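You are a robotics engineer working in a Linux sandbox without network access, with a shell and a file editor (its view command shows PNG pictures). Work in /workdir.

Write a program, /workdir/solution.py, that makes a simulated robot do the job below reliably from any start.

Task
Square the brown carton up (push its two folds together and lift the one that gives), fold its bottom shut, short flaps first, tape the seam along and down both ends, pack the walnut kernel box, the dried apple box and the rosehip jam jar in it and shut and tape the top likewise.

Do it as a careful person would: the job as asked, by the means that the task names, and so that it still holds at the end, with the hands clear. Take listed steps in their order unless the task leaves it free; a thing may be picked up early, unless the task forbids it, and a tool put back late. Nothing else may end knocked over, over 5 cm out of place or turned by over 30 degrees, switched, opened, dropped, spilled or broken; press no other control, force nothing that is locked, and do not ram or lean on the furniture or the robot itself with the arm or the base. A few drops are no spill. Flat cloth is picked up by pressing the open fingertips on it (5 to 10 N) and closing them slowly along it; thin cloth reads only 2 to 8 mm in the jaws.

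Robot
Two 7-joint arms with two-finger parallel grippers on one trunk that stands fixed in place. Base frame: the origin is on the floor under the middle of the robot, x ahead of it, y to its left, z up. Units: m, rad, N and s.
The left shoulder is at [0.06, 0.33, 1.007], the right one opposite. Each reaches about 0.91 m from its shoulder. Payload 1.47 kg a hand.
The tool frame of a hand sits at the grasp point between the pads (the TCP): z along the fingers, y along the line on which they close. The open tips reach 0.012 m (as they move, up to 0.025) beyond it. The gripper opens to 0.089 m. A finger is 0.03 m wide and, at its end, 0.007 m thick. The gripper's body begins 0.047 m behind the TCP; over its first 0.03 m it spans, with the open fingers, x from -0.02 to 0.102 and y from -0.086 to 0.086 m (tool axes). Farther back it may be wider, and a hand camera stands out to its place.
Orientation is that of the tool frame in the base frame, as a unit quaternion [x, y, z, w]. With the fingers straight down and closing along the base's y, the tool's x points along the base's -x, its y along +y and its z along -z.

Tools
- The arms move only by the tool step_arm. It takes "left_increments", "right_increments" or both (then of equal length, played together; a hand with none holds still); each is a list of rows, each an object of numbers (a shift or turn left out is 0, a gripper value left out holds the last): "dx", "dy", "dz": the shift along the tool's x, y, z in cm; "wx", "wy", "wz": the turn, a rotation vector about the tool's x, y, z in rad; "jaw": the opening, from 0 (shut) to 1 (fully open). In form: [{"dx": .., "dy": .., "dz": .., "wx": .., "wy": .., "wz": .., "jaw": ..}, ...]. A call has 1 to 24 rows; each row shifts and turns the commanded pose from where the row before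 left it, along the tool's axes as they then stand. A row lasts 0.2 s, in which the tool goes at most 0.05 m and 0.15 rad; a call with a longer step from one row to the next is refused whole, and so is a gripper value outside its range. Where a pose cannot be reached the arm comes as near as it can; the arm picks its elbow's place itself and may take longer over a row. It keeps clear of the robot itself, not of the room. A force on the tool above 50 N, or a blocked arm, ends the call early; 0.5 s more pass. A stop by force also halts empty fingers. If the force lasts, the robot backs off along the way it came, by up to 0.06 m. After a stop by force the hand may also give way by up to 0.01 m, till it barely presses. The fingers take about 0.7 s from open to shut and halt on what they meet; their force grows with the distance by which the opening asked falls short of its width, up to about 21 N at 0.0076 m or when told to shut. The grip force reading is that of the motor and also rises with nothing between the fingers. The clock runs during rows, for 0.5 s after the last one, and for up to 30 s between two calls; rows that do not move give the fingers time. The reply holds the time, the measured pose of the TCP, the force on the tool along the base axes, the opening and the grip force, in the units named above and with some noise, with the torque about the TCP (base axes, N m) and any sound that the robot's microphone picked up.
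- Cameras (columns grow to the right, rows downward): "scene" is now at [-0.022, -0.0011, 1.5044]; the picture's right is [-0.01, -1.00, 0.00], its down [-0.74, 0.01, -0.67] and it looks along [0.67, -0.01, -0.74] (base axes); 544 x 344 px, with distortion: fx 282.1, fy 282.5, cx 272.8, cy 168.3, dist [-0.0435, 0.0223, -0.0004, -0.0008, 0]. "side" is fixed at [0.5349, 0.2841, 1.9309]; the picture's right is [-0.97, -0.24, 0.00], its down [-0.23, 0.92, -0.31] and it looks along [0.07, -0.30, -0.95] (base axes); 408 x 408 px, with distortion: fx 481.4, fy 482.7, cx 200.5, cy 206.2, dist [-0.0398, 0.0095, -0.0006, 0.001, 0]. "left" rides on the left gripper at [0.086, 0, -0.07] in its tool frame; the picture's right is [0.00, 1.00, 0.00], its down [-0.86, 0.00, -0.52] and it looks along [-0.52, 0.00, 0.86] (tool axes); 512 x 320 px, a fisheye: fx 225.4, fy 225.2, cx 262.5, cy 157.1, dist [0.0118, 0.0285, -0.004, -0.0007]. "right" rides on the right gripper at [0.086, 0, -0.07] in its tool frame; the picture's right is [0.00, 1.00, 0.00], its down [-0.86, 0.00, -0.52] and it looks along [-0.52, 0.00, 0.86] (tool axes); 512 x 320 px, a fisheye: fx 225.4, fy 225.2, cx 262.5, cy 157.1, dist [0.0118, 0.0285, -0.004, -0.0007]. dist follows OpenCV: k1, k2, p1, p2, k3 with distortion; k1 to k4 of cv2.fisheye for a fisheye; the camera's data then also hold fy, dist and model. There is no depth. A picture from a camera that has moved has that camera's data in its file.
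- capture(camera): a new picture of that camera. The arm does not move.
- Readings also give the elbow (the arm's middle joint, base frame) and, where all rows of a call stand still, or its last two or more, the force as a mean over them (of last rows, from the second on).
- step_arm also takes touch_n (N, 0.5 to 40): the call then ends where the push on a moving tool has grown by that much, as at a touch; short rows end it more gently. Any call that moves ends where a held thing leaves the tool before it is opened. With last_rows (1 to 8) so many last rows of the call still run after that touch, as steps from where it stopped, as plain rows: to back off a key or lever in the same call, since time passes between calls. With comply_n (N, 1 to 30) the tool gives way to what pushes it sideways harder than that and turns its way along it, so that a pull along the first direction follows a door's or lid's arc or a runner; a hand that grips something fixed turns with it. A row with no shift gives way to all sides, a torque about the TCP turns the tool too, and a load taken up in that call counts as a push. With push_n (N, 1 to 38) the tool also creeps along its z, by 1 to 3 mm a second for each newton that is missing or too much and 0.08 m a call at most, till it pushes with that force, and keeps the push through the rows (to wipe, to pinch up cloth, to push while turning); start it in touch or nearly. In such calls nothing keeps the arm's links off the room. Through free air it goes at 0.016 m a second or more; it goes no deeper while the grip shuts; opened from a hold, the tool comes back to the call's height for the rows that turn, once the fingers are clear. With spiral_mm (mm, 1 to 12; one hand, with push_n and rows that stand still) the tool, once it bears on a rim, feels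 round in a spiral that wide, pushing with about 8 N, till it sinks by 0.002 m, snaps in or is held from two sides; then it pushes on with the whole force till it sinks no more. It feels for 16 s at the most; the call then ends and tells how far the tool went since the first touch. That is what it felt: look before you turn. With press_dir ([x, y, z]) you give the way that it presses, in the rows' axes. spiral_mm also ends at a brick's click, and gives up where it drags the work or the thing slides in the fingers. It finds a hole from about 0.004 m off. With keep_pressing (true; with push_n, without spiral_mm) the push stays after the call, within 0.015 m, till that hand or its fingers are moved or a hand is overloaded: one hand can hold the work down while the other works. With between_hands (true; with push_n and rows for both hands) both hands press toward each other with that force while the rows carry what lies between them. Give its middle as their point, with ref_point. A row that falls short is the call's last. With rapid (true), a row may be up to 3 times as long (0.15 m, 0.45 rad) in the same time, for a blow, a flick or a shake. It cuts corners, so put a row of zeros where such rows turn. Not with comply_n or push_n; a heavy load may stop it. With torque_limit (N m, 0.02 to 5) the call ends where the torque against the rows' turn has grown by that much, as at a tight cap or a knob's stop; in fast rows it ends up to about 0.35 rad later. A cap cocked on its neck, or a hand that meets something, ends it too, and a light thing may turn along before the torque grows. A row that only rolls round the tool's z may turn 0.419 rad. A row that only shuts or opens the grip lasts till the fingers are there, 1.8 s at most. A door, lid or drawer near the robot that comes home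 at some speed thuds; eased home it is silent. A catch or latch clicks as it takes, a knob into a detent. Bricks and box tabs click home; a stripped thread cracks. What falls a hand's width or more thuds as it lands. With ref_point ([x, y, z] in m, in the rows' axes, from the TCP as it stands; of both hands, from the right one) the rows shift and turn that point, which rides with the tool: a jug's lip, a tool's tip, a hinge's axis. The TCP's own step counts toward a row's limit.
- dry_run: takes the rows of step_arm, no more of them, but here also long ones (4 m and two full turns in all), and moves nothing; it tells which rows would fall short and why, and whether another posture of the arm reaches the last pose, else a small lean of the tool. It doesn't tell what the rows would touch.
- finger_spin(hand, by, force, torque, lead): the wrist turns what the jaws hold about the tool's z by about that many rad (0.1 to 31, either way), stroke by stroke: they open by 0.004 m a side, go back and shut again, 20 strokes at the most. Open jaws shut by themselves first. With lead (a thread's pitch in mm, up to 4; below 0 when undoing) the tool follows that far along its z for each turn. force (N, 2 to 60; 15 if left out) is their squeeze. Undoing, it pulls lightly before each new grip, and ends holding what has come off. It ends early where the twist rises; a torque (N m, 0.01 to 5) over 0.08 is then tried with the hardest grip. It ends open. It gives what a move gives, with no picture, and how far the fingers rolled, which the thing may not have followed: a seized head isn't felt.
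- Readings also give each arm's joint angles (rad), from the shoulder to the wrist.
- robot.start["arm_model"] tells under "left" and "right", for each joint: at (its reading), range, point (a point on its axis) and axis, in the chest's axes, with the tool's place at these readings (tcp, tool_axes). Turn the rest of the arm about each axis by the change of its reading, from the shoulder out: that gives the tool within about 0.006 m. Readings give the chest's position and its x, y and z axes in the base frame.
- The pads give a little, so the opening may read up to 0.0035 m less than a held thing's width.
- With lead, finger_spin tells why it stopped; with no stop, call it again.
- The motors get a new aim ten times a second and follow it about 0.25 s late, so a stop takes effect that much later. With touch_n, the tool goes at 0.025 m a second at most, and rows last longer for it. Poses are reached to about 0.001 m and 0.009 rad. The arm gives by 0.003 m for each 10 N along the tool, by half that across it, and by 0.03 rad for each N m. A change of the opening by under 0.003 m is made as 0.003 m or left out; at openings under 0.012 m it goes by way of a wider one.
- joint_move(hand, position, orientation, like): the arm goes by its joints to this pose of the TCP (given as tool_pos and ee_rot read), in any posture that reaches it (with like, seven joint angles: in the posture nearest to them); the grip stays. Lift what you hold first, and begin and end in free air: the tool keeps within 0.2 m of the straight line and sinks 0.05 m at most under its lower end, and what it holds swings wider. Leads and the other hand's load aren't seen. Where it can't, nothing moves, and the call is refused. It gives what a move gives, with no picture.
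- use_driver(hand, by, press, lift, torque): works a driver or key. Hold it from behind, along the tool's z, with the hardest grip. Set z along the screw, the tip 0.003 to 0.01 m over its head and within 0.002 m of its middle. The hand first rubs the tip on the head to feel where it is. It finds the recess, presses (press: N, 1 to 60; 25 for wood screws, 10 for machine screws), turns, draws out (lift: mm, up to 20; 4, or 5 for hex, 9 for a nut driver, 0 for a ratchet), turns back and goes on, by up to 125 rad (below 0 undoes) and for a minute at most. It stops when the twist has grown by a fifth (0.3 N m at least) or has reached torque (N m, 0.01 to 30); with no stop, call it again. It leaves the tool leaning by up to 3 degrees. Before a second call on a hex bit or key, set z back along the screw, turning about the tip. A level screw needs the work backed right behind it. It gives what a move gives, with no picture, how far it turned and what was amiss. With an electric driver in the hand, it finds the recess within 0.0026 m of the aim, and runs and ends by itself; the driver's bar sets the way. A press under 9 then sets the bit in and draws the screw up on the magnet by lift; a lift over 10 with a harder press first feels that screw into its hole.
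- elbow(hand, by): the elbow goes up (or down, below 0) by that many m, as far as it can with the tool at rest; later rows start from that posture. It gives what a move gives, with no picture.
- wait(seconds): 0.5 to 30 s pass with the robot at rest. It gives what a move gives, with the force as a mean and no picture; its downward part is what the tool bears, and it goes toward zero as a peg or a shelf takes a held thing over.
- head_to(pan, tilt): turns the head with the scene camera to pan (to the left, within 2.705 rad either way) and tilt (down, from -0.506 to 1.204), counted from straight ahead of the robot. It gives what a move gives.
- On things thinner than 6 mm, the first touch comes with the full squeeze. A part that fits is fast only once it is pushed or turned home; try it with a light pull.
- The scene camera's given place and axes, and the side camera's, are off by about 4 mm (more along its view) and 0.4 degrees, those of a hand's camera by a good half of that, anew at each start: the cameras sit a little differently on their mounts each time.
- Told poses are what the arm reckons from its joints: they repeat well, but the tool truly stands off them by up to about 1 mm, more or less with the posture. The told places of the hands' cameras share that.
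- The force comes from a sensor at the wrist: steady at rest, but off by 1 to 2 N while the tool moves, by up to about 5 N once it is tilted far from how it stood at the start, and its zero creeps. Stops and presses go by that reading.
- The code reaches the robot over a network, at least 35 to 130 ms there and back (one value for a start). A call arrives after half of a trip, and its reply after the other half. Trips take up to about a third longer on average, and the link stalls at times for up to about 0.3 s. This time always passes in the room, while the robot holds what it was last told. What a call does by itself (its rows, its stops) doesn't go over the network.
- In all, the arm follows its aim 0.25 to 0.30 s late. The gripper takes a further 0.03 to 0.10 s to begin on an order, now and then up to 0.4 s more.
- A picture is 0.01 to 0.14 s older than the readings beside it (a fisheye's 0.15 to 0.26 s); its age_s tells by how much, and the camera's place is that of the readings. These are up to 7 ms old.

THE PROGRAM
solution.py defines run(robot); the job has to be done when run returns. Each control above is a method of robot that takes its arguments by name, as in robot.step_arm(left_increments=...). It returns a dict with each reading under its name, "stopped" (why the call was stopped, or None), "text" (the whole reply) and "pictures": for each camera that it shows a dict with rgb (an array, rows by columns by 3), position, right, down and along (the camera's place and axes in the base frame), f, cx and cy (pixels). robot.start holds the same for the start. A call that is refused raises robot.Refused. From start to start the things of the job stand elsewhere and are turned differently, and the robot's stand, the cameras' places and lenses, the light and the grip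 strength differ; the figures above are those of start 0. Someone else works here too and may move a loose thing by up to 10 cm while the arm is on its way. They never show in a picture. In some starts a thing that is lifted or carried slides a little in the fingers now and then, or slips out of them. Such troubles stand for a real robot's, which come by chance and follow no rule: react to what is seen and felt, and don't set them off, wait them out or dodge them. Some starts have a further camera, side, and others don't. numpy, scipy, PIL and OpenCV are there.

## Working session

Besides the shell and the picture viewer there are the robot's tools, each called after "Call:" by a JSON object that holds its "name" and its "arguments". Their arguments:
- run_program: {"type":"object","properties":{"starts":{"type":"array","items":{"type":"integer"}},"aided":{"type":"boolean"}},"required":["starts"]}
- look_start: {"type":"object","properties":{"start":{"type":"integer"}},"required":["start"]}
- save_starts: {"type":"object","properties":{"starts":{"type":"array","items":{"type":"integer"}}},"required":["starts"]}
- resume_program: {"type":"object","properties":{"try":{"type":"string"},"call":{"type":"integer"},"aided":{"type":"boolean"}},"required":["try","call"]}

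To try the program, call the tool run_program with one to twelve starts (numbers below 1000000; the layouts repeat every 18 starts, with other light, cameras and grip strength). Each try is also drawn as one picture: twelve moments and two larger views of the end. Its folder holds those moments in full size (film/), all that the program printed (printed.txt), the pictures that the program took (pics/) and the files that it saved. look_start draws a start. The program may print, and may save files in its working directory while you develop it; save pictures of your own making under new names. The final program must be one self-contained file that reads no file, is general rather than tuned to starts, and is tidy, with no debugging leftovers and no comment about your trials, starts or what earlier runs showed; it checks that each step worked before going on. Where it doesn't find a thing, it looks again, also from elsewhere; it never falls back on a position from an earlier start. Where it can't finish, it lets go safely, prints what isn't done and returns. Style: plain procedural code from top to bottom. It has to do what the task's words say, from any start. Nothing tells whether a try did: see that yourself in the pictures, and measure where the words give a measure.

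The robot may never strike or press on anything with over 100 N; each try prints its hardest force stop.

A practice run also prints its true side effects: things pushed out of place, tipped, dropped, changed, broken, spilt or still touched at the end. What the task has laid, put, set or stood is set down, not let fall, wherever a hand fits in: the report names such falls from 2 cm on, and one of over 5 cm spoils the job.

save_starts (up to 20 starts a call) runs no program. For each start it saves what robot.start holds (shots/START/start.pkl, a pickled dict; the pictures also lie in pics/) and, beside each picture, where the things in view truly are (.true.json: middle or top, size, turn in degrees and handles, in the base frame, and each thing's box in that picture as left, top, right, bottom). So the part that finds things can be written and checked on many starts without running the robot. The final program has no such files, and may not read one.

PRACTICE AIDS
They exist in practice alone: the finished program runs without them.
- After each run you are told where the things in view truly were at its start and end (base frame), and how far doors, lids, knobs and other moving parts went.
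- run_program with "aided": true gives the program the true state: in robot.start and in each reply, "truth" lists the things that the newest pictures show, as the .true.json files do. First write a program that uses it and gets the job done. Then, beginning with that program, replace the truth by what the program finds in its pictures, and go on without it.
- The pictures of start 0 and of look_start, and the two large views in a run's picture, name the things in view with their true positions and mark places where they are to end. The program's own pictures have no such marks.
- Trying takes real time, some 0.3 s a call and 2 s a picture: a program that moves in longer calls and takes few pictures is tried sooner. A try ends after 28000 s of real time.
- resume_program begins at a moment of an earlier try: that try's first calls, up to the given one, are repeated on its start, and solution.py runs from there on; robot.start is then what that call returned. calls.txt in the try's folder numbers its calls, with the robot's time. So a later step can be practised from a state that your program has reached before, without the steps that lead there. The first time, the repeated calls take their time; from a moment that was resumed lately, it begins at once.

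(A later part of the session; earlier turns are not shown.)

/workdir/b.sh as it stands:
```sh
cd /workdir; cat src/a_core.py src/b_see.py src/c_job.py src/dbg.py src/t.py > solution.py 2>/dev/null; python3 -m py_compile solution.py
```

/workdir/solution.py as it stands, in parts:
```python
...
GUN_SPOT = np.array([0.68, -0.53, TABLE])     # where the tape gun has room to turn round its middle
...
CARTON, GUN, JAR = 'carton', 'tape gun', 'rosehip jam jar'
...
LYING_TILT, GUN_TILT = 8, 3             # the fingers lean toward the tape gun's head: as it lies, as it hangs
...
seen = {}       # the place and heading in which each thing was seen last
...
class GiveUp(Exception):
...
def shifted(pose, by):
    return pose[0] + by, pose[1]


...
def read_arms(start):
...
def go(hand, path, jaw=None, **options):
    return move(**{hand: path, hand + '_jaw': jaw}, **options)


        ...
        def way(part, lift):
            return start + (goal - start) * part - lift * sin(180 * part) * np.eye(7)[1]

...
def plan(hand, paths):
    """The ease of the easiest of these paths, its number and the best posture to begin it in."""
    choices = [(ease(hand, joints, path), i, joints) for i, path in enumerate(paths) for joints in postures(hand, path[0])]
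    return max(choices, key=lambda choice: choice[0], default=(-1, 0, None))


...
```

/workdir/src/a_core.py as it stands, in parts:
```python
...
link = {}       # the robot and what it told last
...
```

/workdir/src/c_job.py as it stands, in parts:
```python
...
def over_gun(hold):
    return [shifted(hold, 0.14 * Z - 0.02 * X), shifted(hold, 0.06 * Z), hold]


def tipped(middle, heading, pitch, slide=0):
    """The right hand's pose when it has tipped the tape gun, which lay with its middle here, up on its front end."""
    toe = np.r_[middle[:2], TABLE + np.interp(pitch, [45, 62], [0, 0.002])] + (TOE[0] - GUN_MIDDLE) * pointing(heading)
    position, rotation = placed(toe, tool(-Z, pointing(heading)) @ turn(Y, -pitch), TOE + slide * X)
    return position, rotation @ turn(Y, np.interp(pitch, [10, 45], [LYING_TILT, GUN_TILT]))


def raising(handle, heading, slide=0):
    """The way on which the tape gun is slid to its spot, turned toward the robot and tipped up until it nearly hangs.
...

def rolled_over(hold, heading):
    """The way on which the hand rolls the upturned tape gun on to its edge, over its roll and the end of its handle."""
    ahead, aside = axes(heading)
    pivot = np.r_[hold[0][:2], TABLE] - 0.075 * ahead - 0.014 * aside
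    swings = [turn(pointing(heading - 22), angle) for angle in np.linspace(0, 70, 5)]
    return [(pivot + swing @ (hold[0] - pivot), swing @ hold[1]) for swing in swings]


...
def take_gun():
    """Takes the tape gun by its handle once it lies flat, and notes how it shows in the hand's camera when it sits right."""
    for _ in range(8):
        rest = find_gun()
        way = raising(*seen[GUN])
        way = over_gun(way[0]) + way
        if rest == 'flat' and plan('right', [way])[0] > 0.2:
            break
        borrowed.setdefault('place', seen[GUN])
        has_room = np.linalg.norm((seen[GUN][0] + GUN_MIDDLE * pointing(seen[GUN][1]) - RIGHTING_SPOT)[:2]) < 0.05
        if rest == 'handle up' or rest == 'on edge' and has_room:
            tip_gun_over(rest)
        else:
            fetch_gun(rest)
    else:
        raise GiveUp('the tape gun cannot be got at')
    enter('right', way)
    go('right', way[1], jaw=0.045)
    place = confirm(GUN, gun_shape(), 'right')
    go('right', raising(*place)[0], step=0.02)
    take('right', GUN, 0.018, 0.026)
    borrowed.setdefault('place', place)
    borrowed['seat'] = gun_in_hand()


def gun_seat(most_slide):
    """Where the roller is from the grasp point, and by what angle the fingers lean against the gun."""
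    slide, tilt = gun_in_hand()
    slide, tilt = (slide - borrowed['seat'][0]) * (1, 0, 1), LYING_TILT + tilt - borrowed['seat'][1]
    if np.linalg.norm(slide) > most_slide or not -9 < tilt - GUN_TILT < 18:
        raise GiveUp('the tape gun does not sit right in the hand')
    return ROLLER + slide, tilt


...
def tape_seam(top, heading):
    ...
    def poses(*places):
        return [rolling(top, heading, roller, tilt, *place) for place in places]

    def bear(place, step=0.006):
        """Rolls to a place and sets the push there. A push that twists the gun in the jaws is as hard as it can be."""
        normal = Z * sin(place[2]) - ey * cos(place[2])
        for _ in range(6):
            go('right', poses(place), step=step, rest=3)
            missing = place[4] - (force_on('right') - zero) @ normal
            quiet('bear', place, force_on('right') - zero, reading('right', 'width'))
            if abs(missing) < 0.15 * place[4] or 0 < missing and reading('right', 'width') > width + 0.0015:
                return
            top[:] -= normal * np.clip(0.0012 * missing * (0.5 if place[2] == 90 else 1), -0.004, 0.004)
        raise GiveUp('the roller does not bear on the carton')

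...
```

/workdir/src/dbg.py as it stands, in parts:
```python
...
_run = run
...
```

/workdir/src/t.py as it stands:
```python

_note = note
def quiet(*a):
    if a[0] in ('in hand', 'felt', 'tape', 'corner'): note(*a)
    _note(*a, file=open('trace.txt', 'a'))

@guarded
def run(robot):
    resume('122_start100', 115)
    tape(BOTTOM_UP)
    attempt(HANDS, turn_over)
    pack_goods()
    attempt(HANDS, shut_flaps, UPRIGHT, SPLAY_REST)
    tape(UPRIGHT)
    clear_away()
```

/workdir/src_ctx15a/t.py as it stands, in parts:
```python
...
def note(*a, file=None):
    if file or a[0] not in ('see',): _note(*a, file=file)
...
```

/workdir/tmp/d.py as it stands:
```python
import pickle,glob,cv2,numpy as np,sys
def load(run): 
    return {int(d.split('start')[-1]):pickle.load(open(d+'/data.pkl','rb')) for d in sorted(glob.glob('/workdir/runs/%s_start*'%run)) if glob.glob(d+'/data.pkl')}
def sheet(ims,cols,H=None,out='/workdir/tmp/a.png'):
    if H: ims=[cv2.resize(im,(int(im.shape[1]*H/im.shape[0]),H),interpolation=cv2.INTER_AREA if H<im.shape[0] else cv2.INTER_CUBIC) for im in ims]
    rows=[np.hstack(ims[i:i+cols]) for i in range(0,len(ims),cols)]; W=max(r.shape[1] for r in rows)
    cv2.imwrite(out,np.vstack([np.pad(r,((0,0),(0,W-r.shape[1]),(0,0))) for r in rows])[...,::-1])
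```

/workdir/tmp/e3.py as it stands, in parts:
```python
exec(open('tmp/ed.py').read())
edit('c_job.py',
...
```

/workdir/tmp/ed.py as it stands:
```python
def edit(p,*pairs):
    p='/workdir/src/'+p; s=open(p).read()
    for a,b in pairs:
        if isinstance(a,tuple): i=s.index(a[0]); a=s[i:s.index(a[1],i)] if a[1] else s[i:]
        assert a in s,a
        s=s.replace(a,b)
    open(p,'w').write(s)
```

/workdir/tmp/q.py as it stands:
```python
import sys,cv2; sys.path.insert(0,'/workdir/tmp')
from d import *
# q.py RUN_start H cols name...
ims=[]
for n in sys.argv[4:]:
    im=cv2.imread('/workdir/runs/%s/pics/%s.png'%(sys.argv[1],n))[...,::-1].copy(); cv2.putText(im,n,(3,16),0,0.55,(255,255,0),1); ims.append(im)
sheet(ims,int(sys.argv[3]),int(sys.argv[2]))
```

```bash
cd /workdir; grep "^#3[23][0-9] bear\|^#32[0-9] heard" runs/123_start100/trace.txt | cut -c1-120; python3 - <<'EOF'
exec(open('tmp/ed.py').read())
edit('c_job.py',
("not -9 < tilt - GUN_TILT < 18:", "not -9 < tilt - GUN_TILT < 11:"),
('''def rolled_over(hold, heading):''', '''def lifting():
    """The way on from there: the tape gun stays close over the table until it hangs straight down."""
    return [shifted(tipped(GUN_SPOT, -135, pitch), up * Z) for pitch, up in ((70, 0.003), (78, 0.007), (87, 0.025))]


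def rolled_over(hold, heading):'''),
("        way = over_gun(way[0]) + way\n", "        way = over_gun(way[0]) + way + lifting()\n"),
("""    way = raising(*seen[GUN])
    go('right', way + [shifted(way[-1], 0.015 * Z)], step=0.02, swing=0.1)
""", """    go('right', raising(*seen[GUN]) + lifting(), step=0.02, swing=0.1)
"""))
EOF
sh b.sh; cat > tmp/o1.py <<'EOF'
import sys,pickle; sys.path.insert(0,'/workdir')
import solution as S, numpy as np
S.read_arms(pickle.load(open('/workdir/shots/0/start.pkl','rb')))
for h,hd in (((0.677,-0.561),-14),((0.65,-0.47),0),((0.70,-0.55),-16),((0.66,-0.5),17),((0.64,-0.44),5)):
    w=S.raising(np.r_[h,0.772],hd); w=S.over_gun(w[0])+w
    a=S.plan('right',[w]); b=S.plan('right',[w+S.lifting()]); print(h,hd,round(a[0],2),round(b[0],2),np.round(a[2],1),np.round(b[2],1))
EOF
python3 tmp/o1.py
```

```text
#325 bear [-0.102 -0.0570 0 114 5.5] [2.5 -0.800 0.1000] 0.0221
#326 heard: rip
#326 bear [-0.102 -0.0570 0 114 5.5] [3.7 -2.4 0.400] 0.0224
#327 bear [-0.102 -0.0570 0 114 5.5] [4.0 -1.9 0.1000] 0.0224
#328 bear [-0.102 -0.0570 0 114 5.5] [4.0 -2.4 0.0000] 0.0224
#329 bear [-0.102 -0.0570 0 114 5.5] [3.7 -2.3 0.0000] 0.0228
#330 bear [-0.102 -0.0570 0 114 5.5] [4.0 -2.2 0.300] 0.0228
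(0.677, -0.561) -14 0.84 0.73 [-1.1  0.8  1.1  1.5 -0.8  1.2  0.3] [-0.9  0.6  0.7  1.5 -0.5  1.   0.1]
(0.65, -0.47) 0 0.83 0.76 [-1.2  0.7  1.2  1.7 -0.8  1.1  0.2] [-1.   0.5  0.9  1.8 -0.5  0.9  0.1]
(0.7, -0.55) -16 0.85 0.72 [-1.   0.9  1.   1.4 -0.8  1.2  0.3] [-0.8  0.7  0.7  1.4 -0.5  1.1  0.2]
(0.66, -0.5) 17 0.94 0.67 [-1.2  0.8  1.2  1.6 -0.7  1.1 -0.2] [-1.2  0.8  1.2  1.6 -0.7  1.1 -0.2]
(0.64, -0.44) 5 0.83 0.73 [-1.3  0.7  1.3  1.8 -0.8  1.1  0.2] [-1.1  0.5  1.   1.8 -0.5  0.9  0. ]
```

```bash
cd /workdir; python3 - <<'EOF'
exec(open('tmp/ed.py').read())
edit('c_job.py',
("""        for _ in range(6):
            go('right', poses(place), step=step, rest=3)""", """        for leeway in np.linspace(0.15, 0.32, 7):
            go('right', poses(place), step=step, rest=3)"""),
("abs(missing) < 0.15 * place[4] or", "abs(missing) < leeway * place[4] or"))
open('src/t.py','w').write('''
_note = note
def quiet(*a):
    if a[0] in ('in hand',): link.setdefault('tilts', []).append('%.0f' % a[2])
    if a[0] == 'felt': note('tilts', *link.pop('tilts', []), *a)
    _note(*a, file=open('trace.txt', 'a'))

@guarded
def run(robot):
    _run(robot)
''')
EOF
sh b.sh; cp src/t.py src/t_full2.py; grep -n "capture" runs/121_start103/calls.txt | wc -l; ls runs/121_start103/pics | grep png | tr '\n' ' '
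```

```text
87
000_left.png 000_right.png 000_scene.png 000_side.png 017_scene.png 022_right.png 033_left.png 034_right.png 079_left.png 085_left.png 099_left.png 108_left.png 109_right.png 117_left.png 118_right.png 142_left.png 143_right.png 147_right.png 151_right.png 156_right.png 161_right.png 163_left.png 169_right.png 181_right.png 203_right.png 233_right.png 236_right.png 240_right.png 245_right.png 249_right.png 251_left.png 257_right.png 265_right.png 286_right.png 313_right.png 325_left.png 326_right.png 332_left.png 342_right.png 346_right.png 350_right.png 355_right.png 357_left.png 361_right.png 372_right.png 395_right.png 416_right.png 425_left.png 426_right.png 448_left.png 449_right.png 457_left.png 458_right.png 469_left.png 470_right.png 483_left.png 486_left.png 488_left.png 490_left.png 495_left.png 500_left.png 514_left.png 521_left.png 526_left.png 528_left.png 530_left.png 536_left.png 541_left.png 553_left.png 561_left.png 566_left.png 571_left.png 576_left.png 590_left.png 605_left.png 606_right.png 612_left.png 613_right.png 635_left.png 636_right.png 639_right.png 643_right.png 647_right.png 652_right.png 654_left.png 659_right.png 667_right.png 687_right.png 710_right.png 719_left.png 720_right.png 
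```

Call:
{"name": "run_program", "arguments": {"starts": [100,103], "aided": true}}

```text
start 100: the program ran to its end; ended at 997 s after 522 calls; force stops 0; side effects: none; picture: runs/124_start100/film.png
truly, at the start (base frame, m): walnut kernel box middle [0.664, 0.128, 0.769], turned -82.0 degrees; brown carton inside top [0.627, -0.187, 0.813], turned -110.0 degrees; dried apple box middle [0.57, 0.114, 0.767], turned -76.0 degrees; rosehip jam jar middle [0.755, 0.141, 0.781], turned -72.0 degrees; brown carton back bottom flap middle [0.541, -0.305, 0.751], turned to 0.0 degrees (shut 90.0, open 0.0); brown carton front bottom flap middle [0.588, -0.173, 0.742], turned to 0.0 degrees (shut 90.0, open 0.0); brown carton left bottom flap middle [0.602, -0.146, 0.748], turned to 0.0 degrees (shut 90.0, open 0.0); brown carton back wall middle [0.62, -0.333, 0.751], turned to 178.0 degrees (shut 90.0, open 0.0); brown carton left wall middle [0.677, -0.172, 0.748], turned to 2.0 degrees (shut 90.0, open 0.0); produce board middle [0.661, 0.127, 0.744], turned -82.0 degrees; brown carton back top flap middle [0.699, -0.361, 0.751], turned to 0.0 degrees (shut 90.0, open 0.0); brown carton left top flap middle [0.752, -0.199, 0.748], turned to 0.0 degrees (shut 90.0, open 0.0); brown carton front top flap middle [0.746, -0.229, 0.742], turned to 0.0 degrees (shut 90.0, open 0.0)
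truly, at the end (base frame, m): brown carton middle [0.648, -0.141, 0.79], turned -38.0 degrees; walnut kernel box middle [0.662, -0.248, 0.767], turned -126.0 degrees; brown carton inside top [0.604, -0.198, 0.748], turned -38.0 degrees; dried apple box middle [0.549, -0.161, 0.765], turned -128.0 degrees; rosehip jam jar middle [0.609, -0.213, 0.777], turned 41.0 degrees; brown carton right top flap middle [0.658, -0.241, 0.834], turned to 90.0 degrees (shut 90.0, open 0.0); brown carton back top flap middle [0.586, -0.229, 0.838], turned to 90.1 degrees (shut 90.0, open 0.0); brown carton front top flap middle [0.626, -0.169, 0.838], turned to 90.3 degrees (shut 90.0, open 0.0); brown carton right wall middle [0.686, -0.262, 0.79], turned to 87.8 degrees (shut 90.0, open 0.0); brown carton left top flap middle [0.555, -0.158, 0.834], turned to 90.0 degrees (shut 90.0, open 0.0); brown carton back wall middle [0.564, -0.257, 0.79], turned to 92.2 degrees (shut 90.0, open 0.0); brown carton left wall middle [0.526, -0.137, 0.79], turned to 87.8 degrees (shut 90.0, open 0.0); brown carton back bottom flap middle [0.586, -0.229, 0.742], turned to 90.0 degrees (shut 90.0, open 0.0); brown carton front bottom flap middle [0.626, -0.169, 0.742], turned to 90.0 degrees (shut 90.0, open 0.0); brown carton left bottom flap middle [0.555, -0.158, 0.745], turned to 89.7 degrees (shut 90.0, open 0.0); blue tape gun middle [0.725, -0.556, 0.769], turned -14.0 degrees
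truly, parts that move: brown carton back bottom flap turns from 90 (shut) to 0 (open) degrees: 0 at the start, -1.7 to 90.3 on the way, 90 at the end; brown carton front bottom flap turns from 90 (shut) to 0 (open) degrees: 0 at the start, -1.4 to 90.3 on the way, 90 at the end; brown carton left bottom flap turns from 90 (shut) to 0 (open) degrees: 0 at the start, 0 to 119.7 on the way, 89.7 at the end; brown carton back wall turns from 90 (shut) to 0 (open) degrees: 178 at the start, 45 to 178 on the way, 92.2 at the end; brown carton left wall turns from 90 (shut) to 0 (open) degrees: 2 at the start, 2 to 135 on the way, 87.8 at the end; brown carton back top flap turns from 90 (shut) to 0 (open) degrees: 0 at the start, -108 to 90.3 on the way, 90.1 at the end; brown carton left top flap turns from 90 (shut) to 0 (open) degrees: 0 at the start, -0.1 to 117.8 on the way, 90 at the end; brown carton front top flap turns from 90 (shut) to 0 (open) degrees: 0 at the start, -0.5 to 90.3 on the way, 90.3 at the end
#183 tilts 7 3 3 3 1 felt 0.0198
Trying again, because the tape gun is no longer where it was.
#306 UNSEEN pack_goods/pack/pick_up/room_wanted rosehip jam jar (0.727 0.129 0) q0.20 moved 31 err -28 -12 0.0 
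#482 tilts 8 7 3 3 3 1 felt 0.0221
Trying again, because the tape gun is no longer where it was.
The carton is packed and taped.
#522 DONE

start 103: the program ran to its end; ended at 925 s after 474 calls; force stops 0; side effects: none; picture: runs/124_start103/film.png
truly, at the start (base frame, m): brown carton middle [0.652, -0.193, 0.742], turned -72.0 degrees; walnut kernel box middle [0.712, 0.088, 0.769], turned -12.0 degrees; brown carton inside top [0.612, -0.206, 0.813], turned -72.0 degrees; dried apple box middle [0.693, -0.005, 0.767], turned -6.0 degrees; rosehip jam jar middle [0.731, 0.178, 0.781], turned -2.0 degrees; brown carton back bottom flap middle [0.617, -0.352, 0.751], turned to 0.0 degrees (shut 90.0, open 0.0); brown carton front bottom flap middle [0.572, -0.219, 0.742], turned to 0.0 degrees (shut 90.0, open 0.0); brown carton back wall middle [0.696, -0.325, 0.751], turned to 178.0 degrees (shut 90.0, open 0.0); brown carton left bottom flap middle [0.567, -0.189, 0.748], turned to 0.0 degrees (shut 90.0, open 0.0); brown carton left wall middle [0.643, -0.164, 0.748], turned to 2.0 degrees (shut 90.0, open 0.0); brown carton back top flap middle [0.776, -0.299, 0.751], turned to 0.0 degrees (shut 90.0, open 0.0); produce board middle [0.711, 0.085, 0.744], turned -12.0 degrees; brown carton front top flap middle [0.732, -0.166, 0.742], turned to 0.0 degrees (shut 90.0, open 0.0); brown carton left top flap middle [0.718, -0.139, 0.748], turned to 0.0 degrees (shut 90.0, open 0.0); blue tape gun middle [0.74, -0.549, 0.769], turned -16.0 degrees
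truly, at the end (base frame, m): brown carton middle [0.648, -0.14, 0.79], turned -37.0 degrees; walnut kernel box middle [0.664, -0.246, 0.767], turned -125.0 degrees; brown carton inside top [0.604, -0.197, 0.748], turned -37.0 degrees; dried apple box middle [0.549, -0.161, 0.765], turned -128.0 degrees; rosehip jam jar middle [0.613, -0.206, 0.777], turned -160.0 degrees; brown carton right top flap middle [0.658, -0.24, 0.834], turned to 90.0 degrees (shut 90.0, open 0.0); brown carton back top flap middle [0.586, -0.229, 0.838], turned to 90.1 degrees (shut 90.0, open 0.0); brown carton front top flap middle [0.626, -0.169, 0.838], turned to 90.3 degrees (shut 90.0, open 0.0); brown carton right wall middle [0.687, -0.261, 0.79], turned to 87.7 degrees (shut 90.0, open 0.0); brown carton left top flap middle [0.554, -0.158, 0.834], turned to 90.0 degrees (shut 90.0, open 0.0); brown carton back wall middle [0.565, -0.258, 0.79], turned to 92.3 degrees (shut 90.0, open 0.0); brown carton left wall middle [0.525, -0.137, 0.79], turned to 87.7 degrees (shut 90.0, open 0.0); brown carton back bottom flap middle [0.586, -0.229, 0.742], turned to 90.0 degrees (shut 90.0, open 0.0); brown carton front bottom flap middle [0.626, -0.169, 0.742], turned to 90.0 degrees (shut 90.0, open 0.0); brown carton left bottom flap middle [0.554, -0.158, 0.745], turned to 89.7 degrees (shut 90.0, open 0.0); blue tape gun middle [0.741, -0.549, 0.769], turned -17.0 degrees
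truly, parts that move: brown carton back bottom flap turns from 90 (shut) to 0 (open) degrees: 0 at the start, -1.6 to 90.4 on the way, 90 at the end; brown carton front bottom flap turns from 90 (shut) to 0 (open) degrees: 0 at the start, -1.4 to 90.3 on the way, 90 at the end; brown carton back wall turns from 90 (shut) to 0 (open) degrees: 178 at the start, 45 to 178 on the way, 92.3 at the end; brown carton left bottom flap turns from 90 (shut) to 0 (open) degrees: 0 at the start, 0 to 117.7 on the way, 89.7 at the end; brown carton left wall turns from 90 (shut) to 0 (open) degrees: 2 at the start, 2 to 135 on the way, 87.7 at the end; brown carton back top flap turns from 90 (shut) to 0 (open) degrees: 0 at the start, -107.3 to 90.3 on the way, 90.1 at the end; brown carton front top flap turns from 90 (shut) to 0 (open) degrees: 0 at the start, -1.1 to 90.3 on the way, 90.3 at the end; brown carton left top flap turns from 90 (shut) to 0 (open) degrees: 0 at the start, -1.1 to 117.8 on the way, 90 at the end
#182 tilts 7 3 4 3 2 felt -0.0030
#240 see pack_goods/hold_open/confirm carton (0.569 -0.167 53) q0.41 moved 16 err -1 -11 -0.3 bb=90 bt=-83 fb=90 lb=90 lw=88 rb=90
#452 tilts 7 4 4 3 3 felt -0.0031
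The carton is packed and taped.
#474 DONE
```

```bash
cd /workdir; python3 tmp/q.py 121_start103 280 4 169_right 181_right 203_right 251_left 265_right 286_right 325_left 326_right 357_left 395_right 425_left 426_right; sed -n 160,195p runs/121_start103/calls.txt | awk '{printf "%s:%s:%s ", $1,$2,substr($4,1,4)}'
```

```text
160:298.4:step 161:300.7:step 162:302.4:step 163:303.9:step 164:307.1:step 165:311.4:step 166:312.5:step 167:312.6:capt 168:319.6:step 169:322.3:step 170:324.4:step 171:325.8:step 172:327.3:step 173:329.4:step 174:330.8:step 175:332.3:step 176:333.8:step 177:335.2:step 178:336.7:step 179:338.2:step 180:339.8:join 181:341.3:join 182:342.8:join 183:344.4:join 184:345.9:join 185:347.6:step 186:353.1:step 187:355.5:step 188:356.8:step 189:362.4:step 190:366.3:step 191:368.4:step 192:369.8:step 193:370.9:step 194:371.0:capt 195:374.4:join 
```

View /workdir/tmp/a.png

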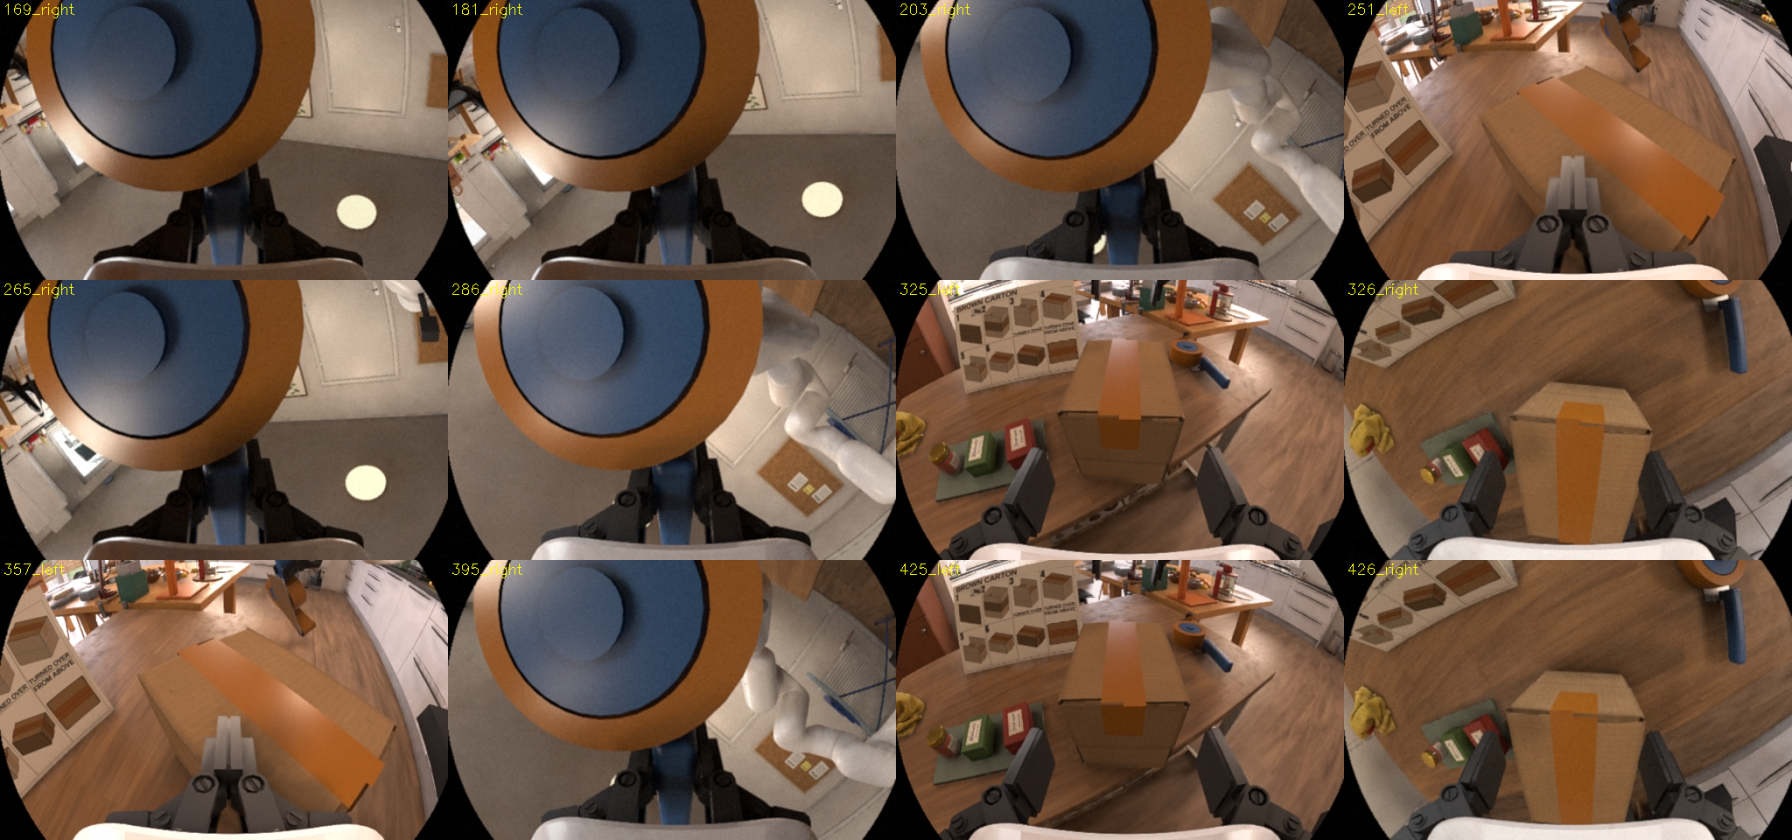

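```bash
cd /workdir; python3 mk.py; python3 -m py_compile solution.py; cp solution.py tmp/clean_15b.py; cp -r src src_ctx15b
```

```text
1877 lines; longest 125 ; over 130: 0
```

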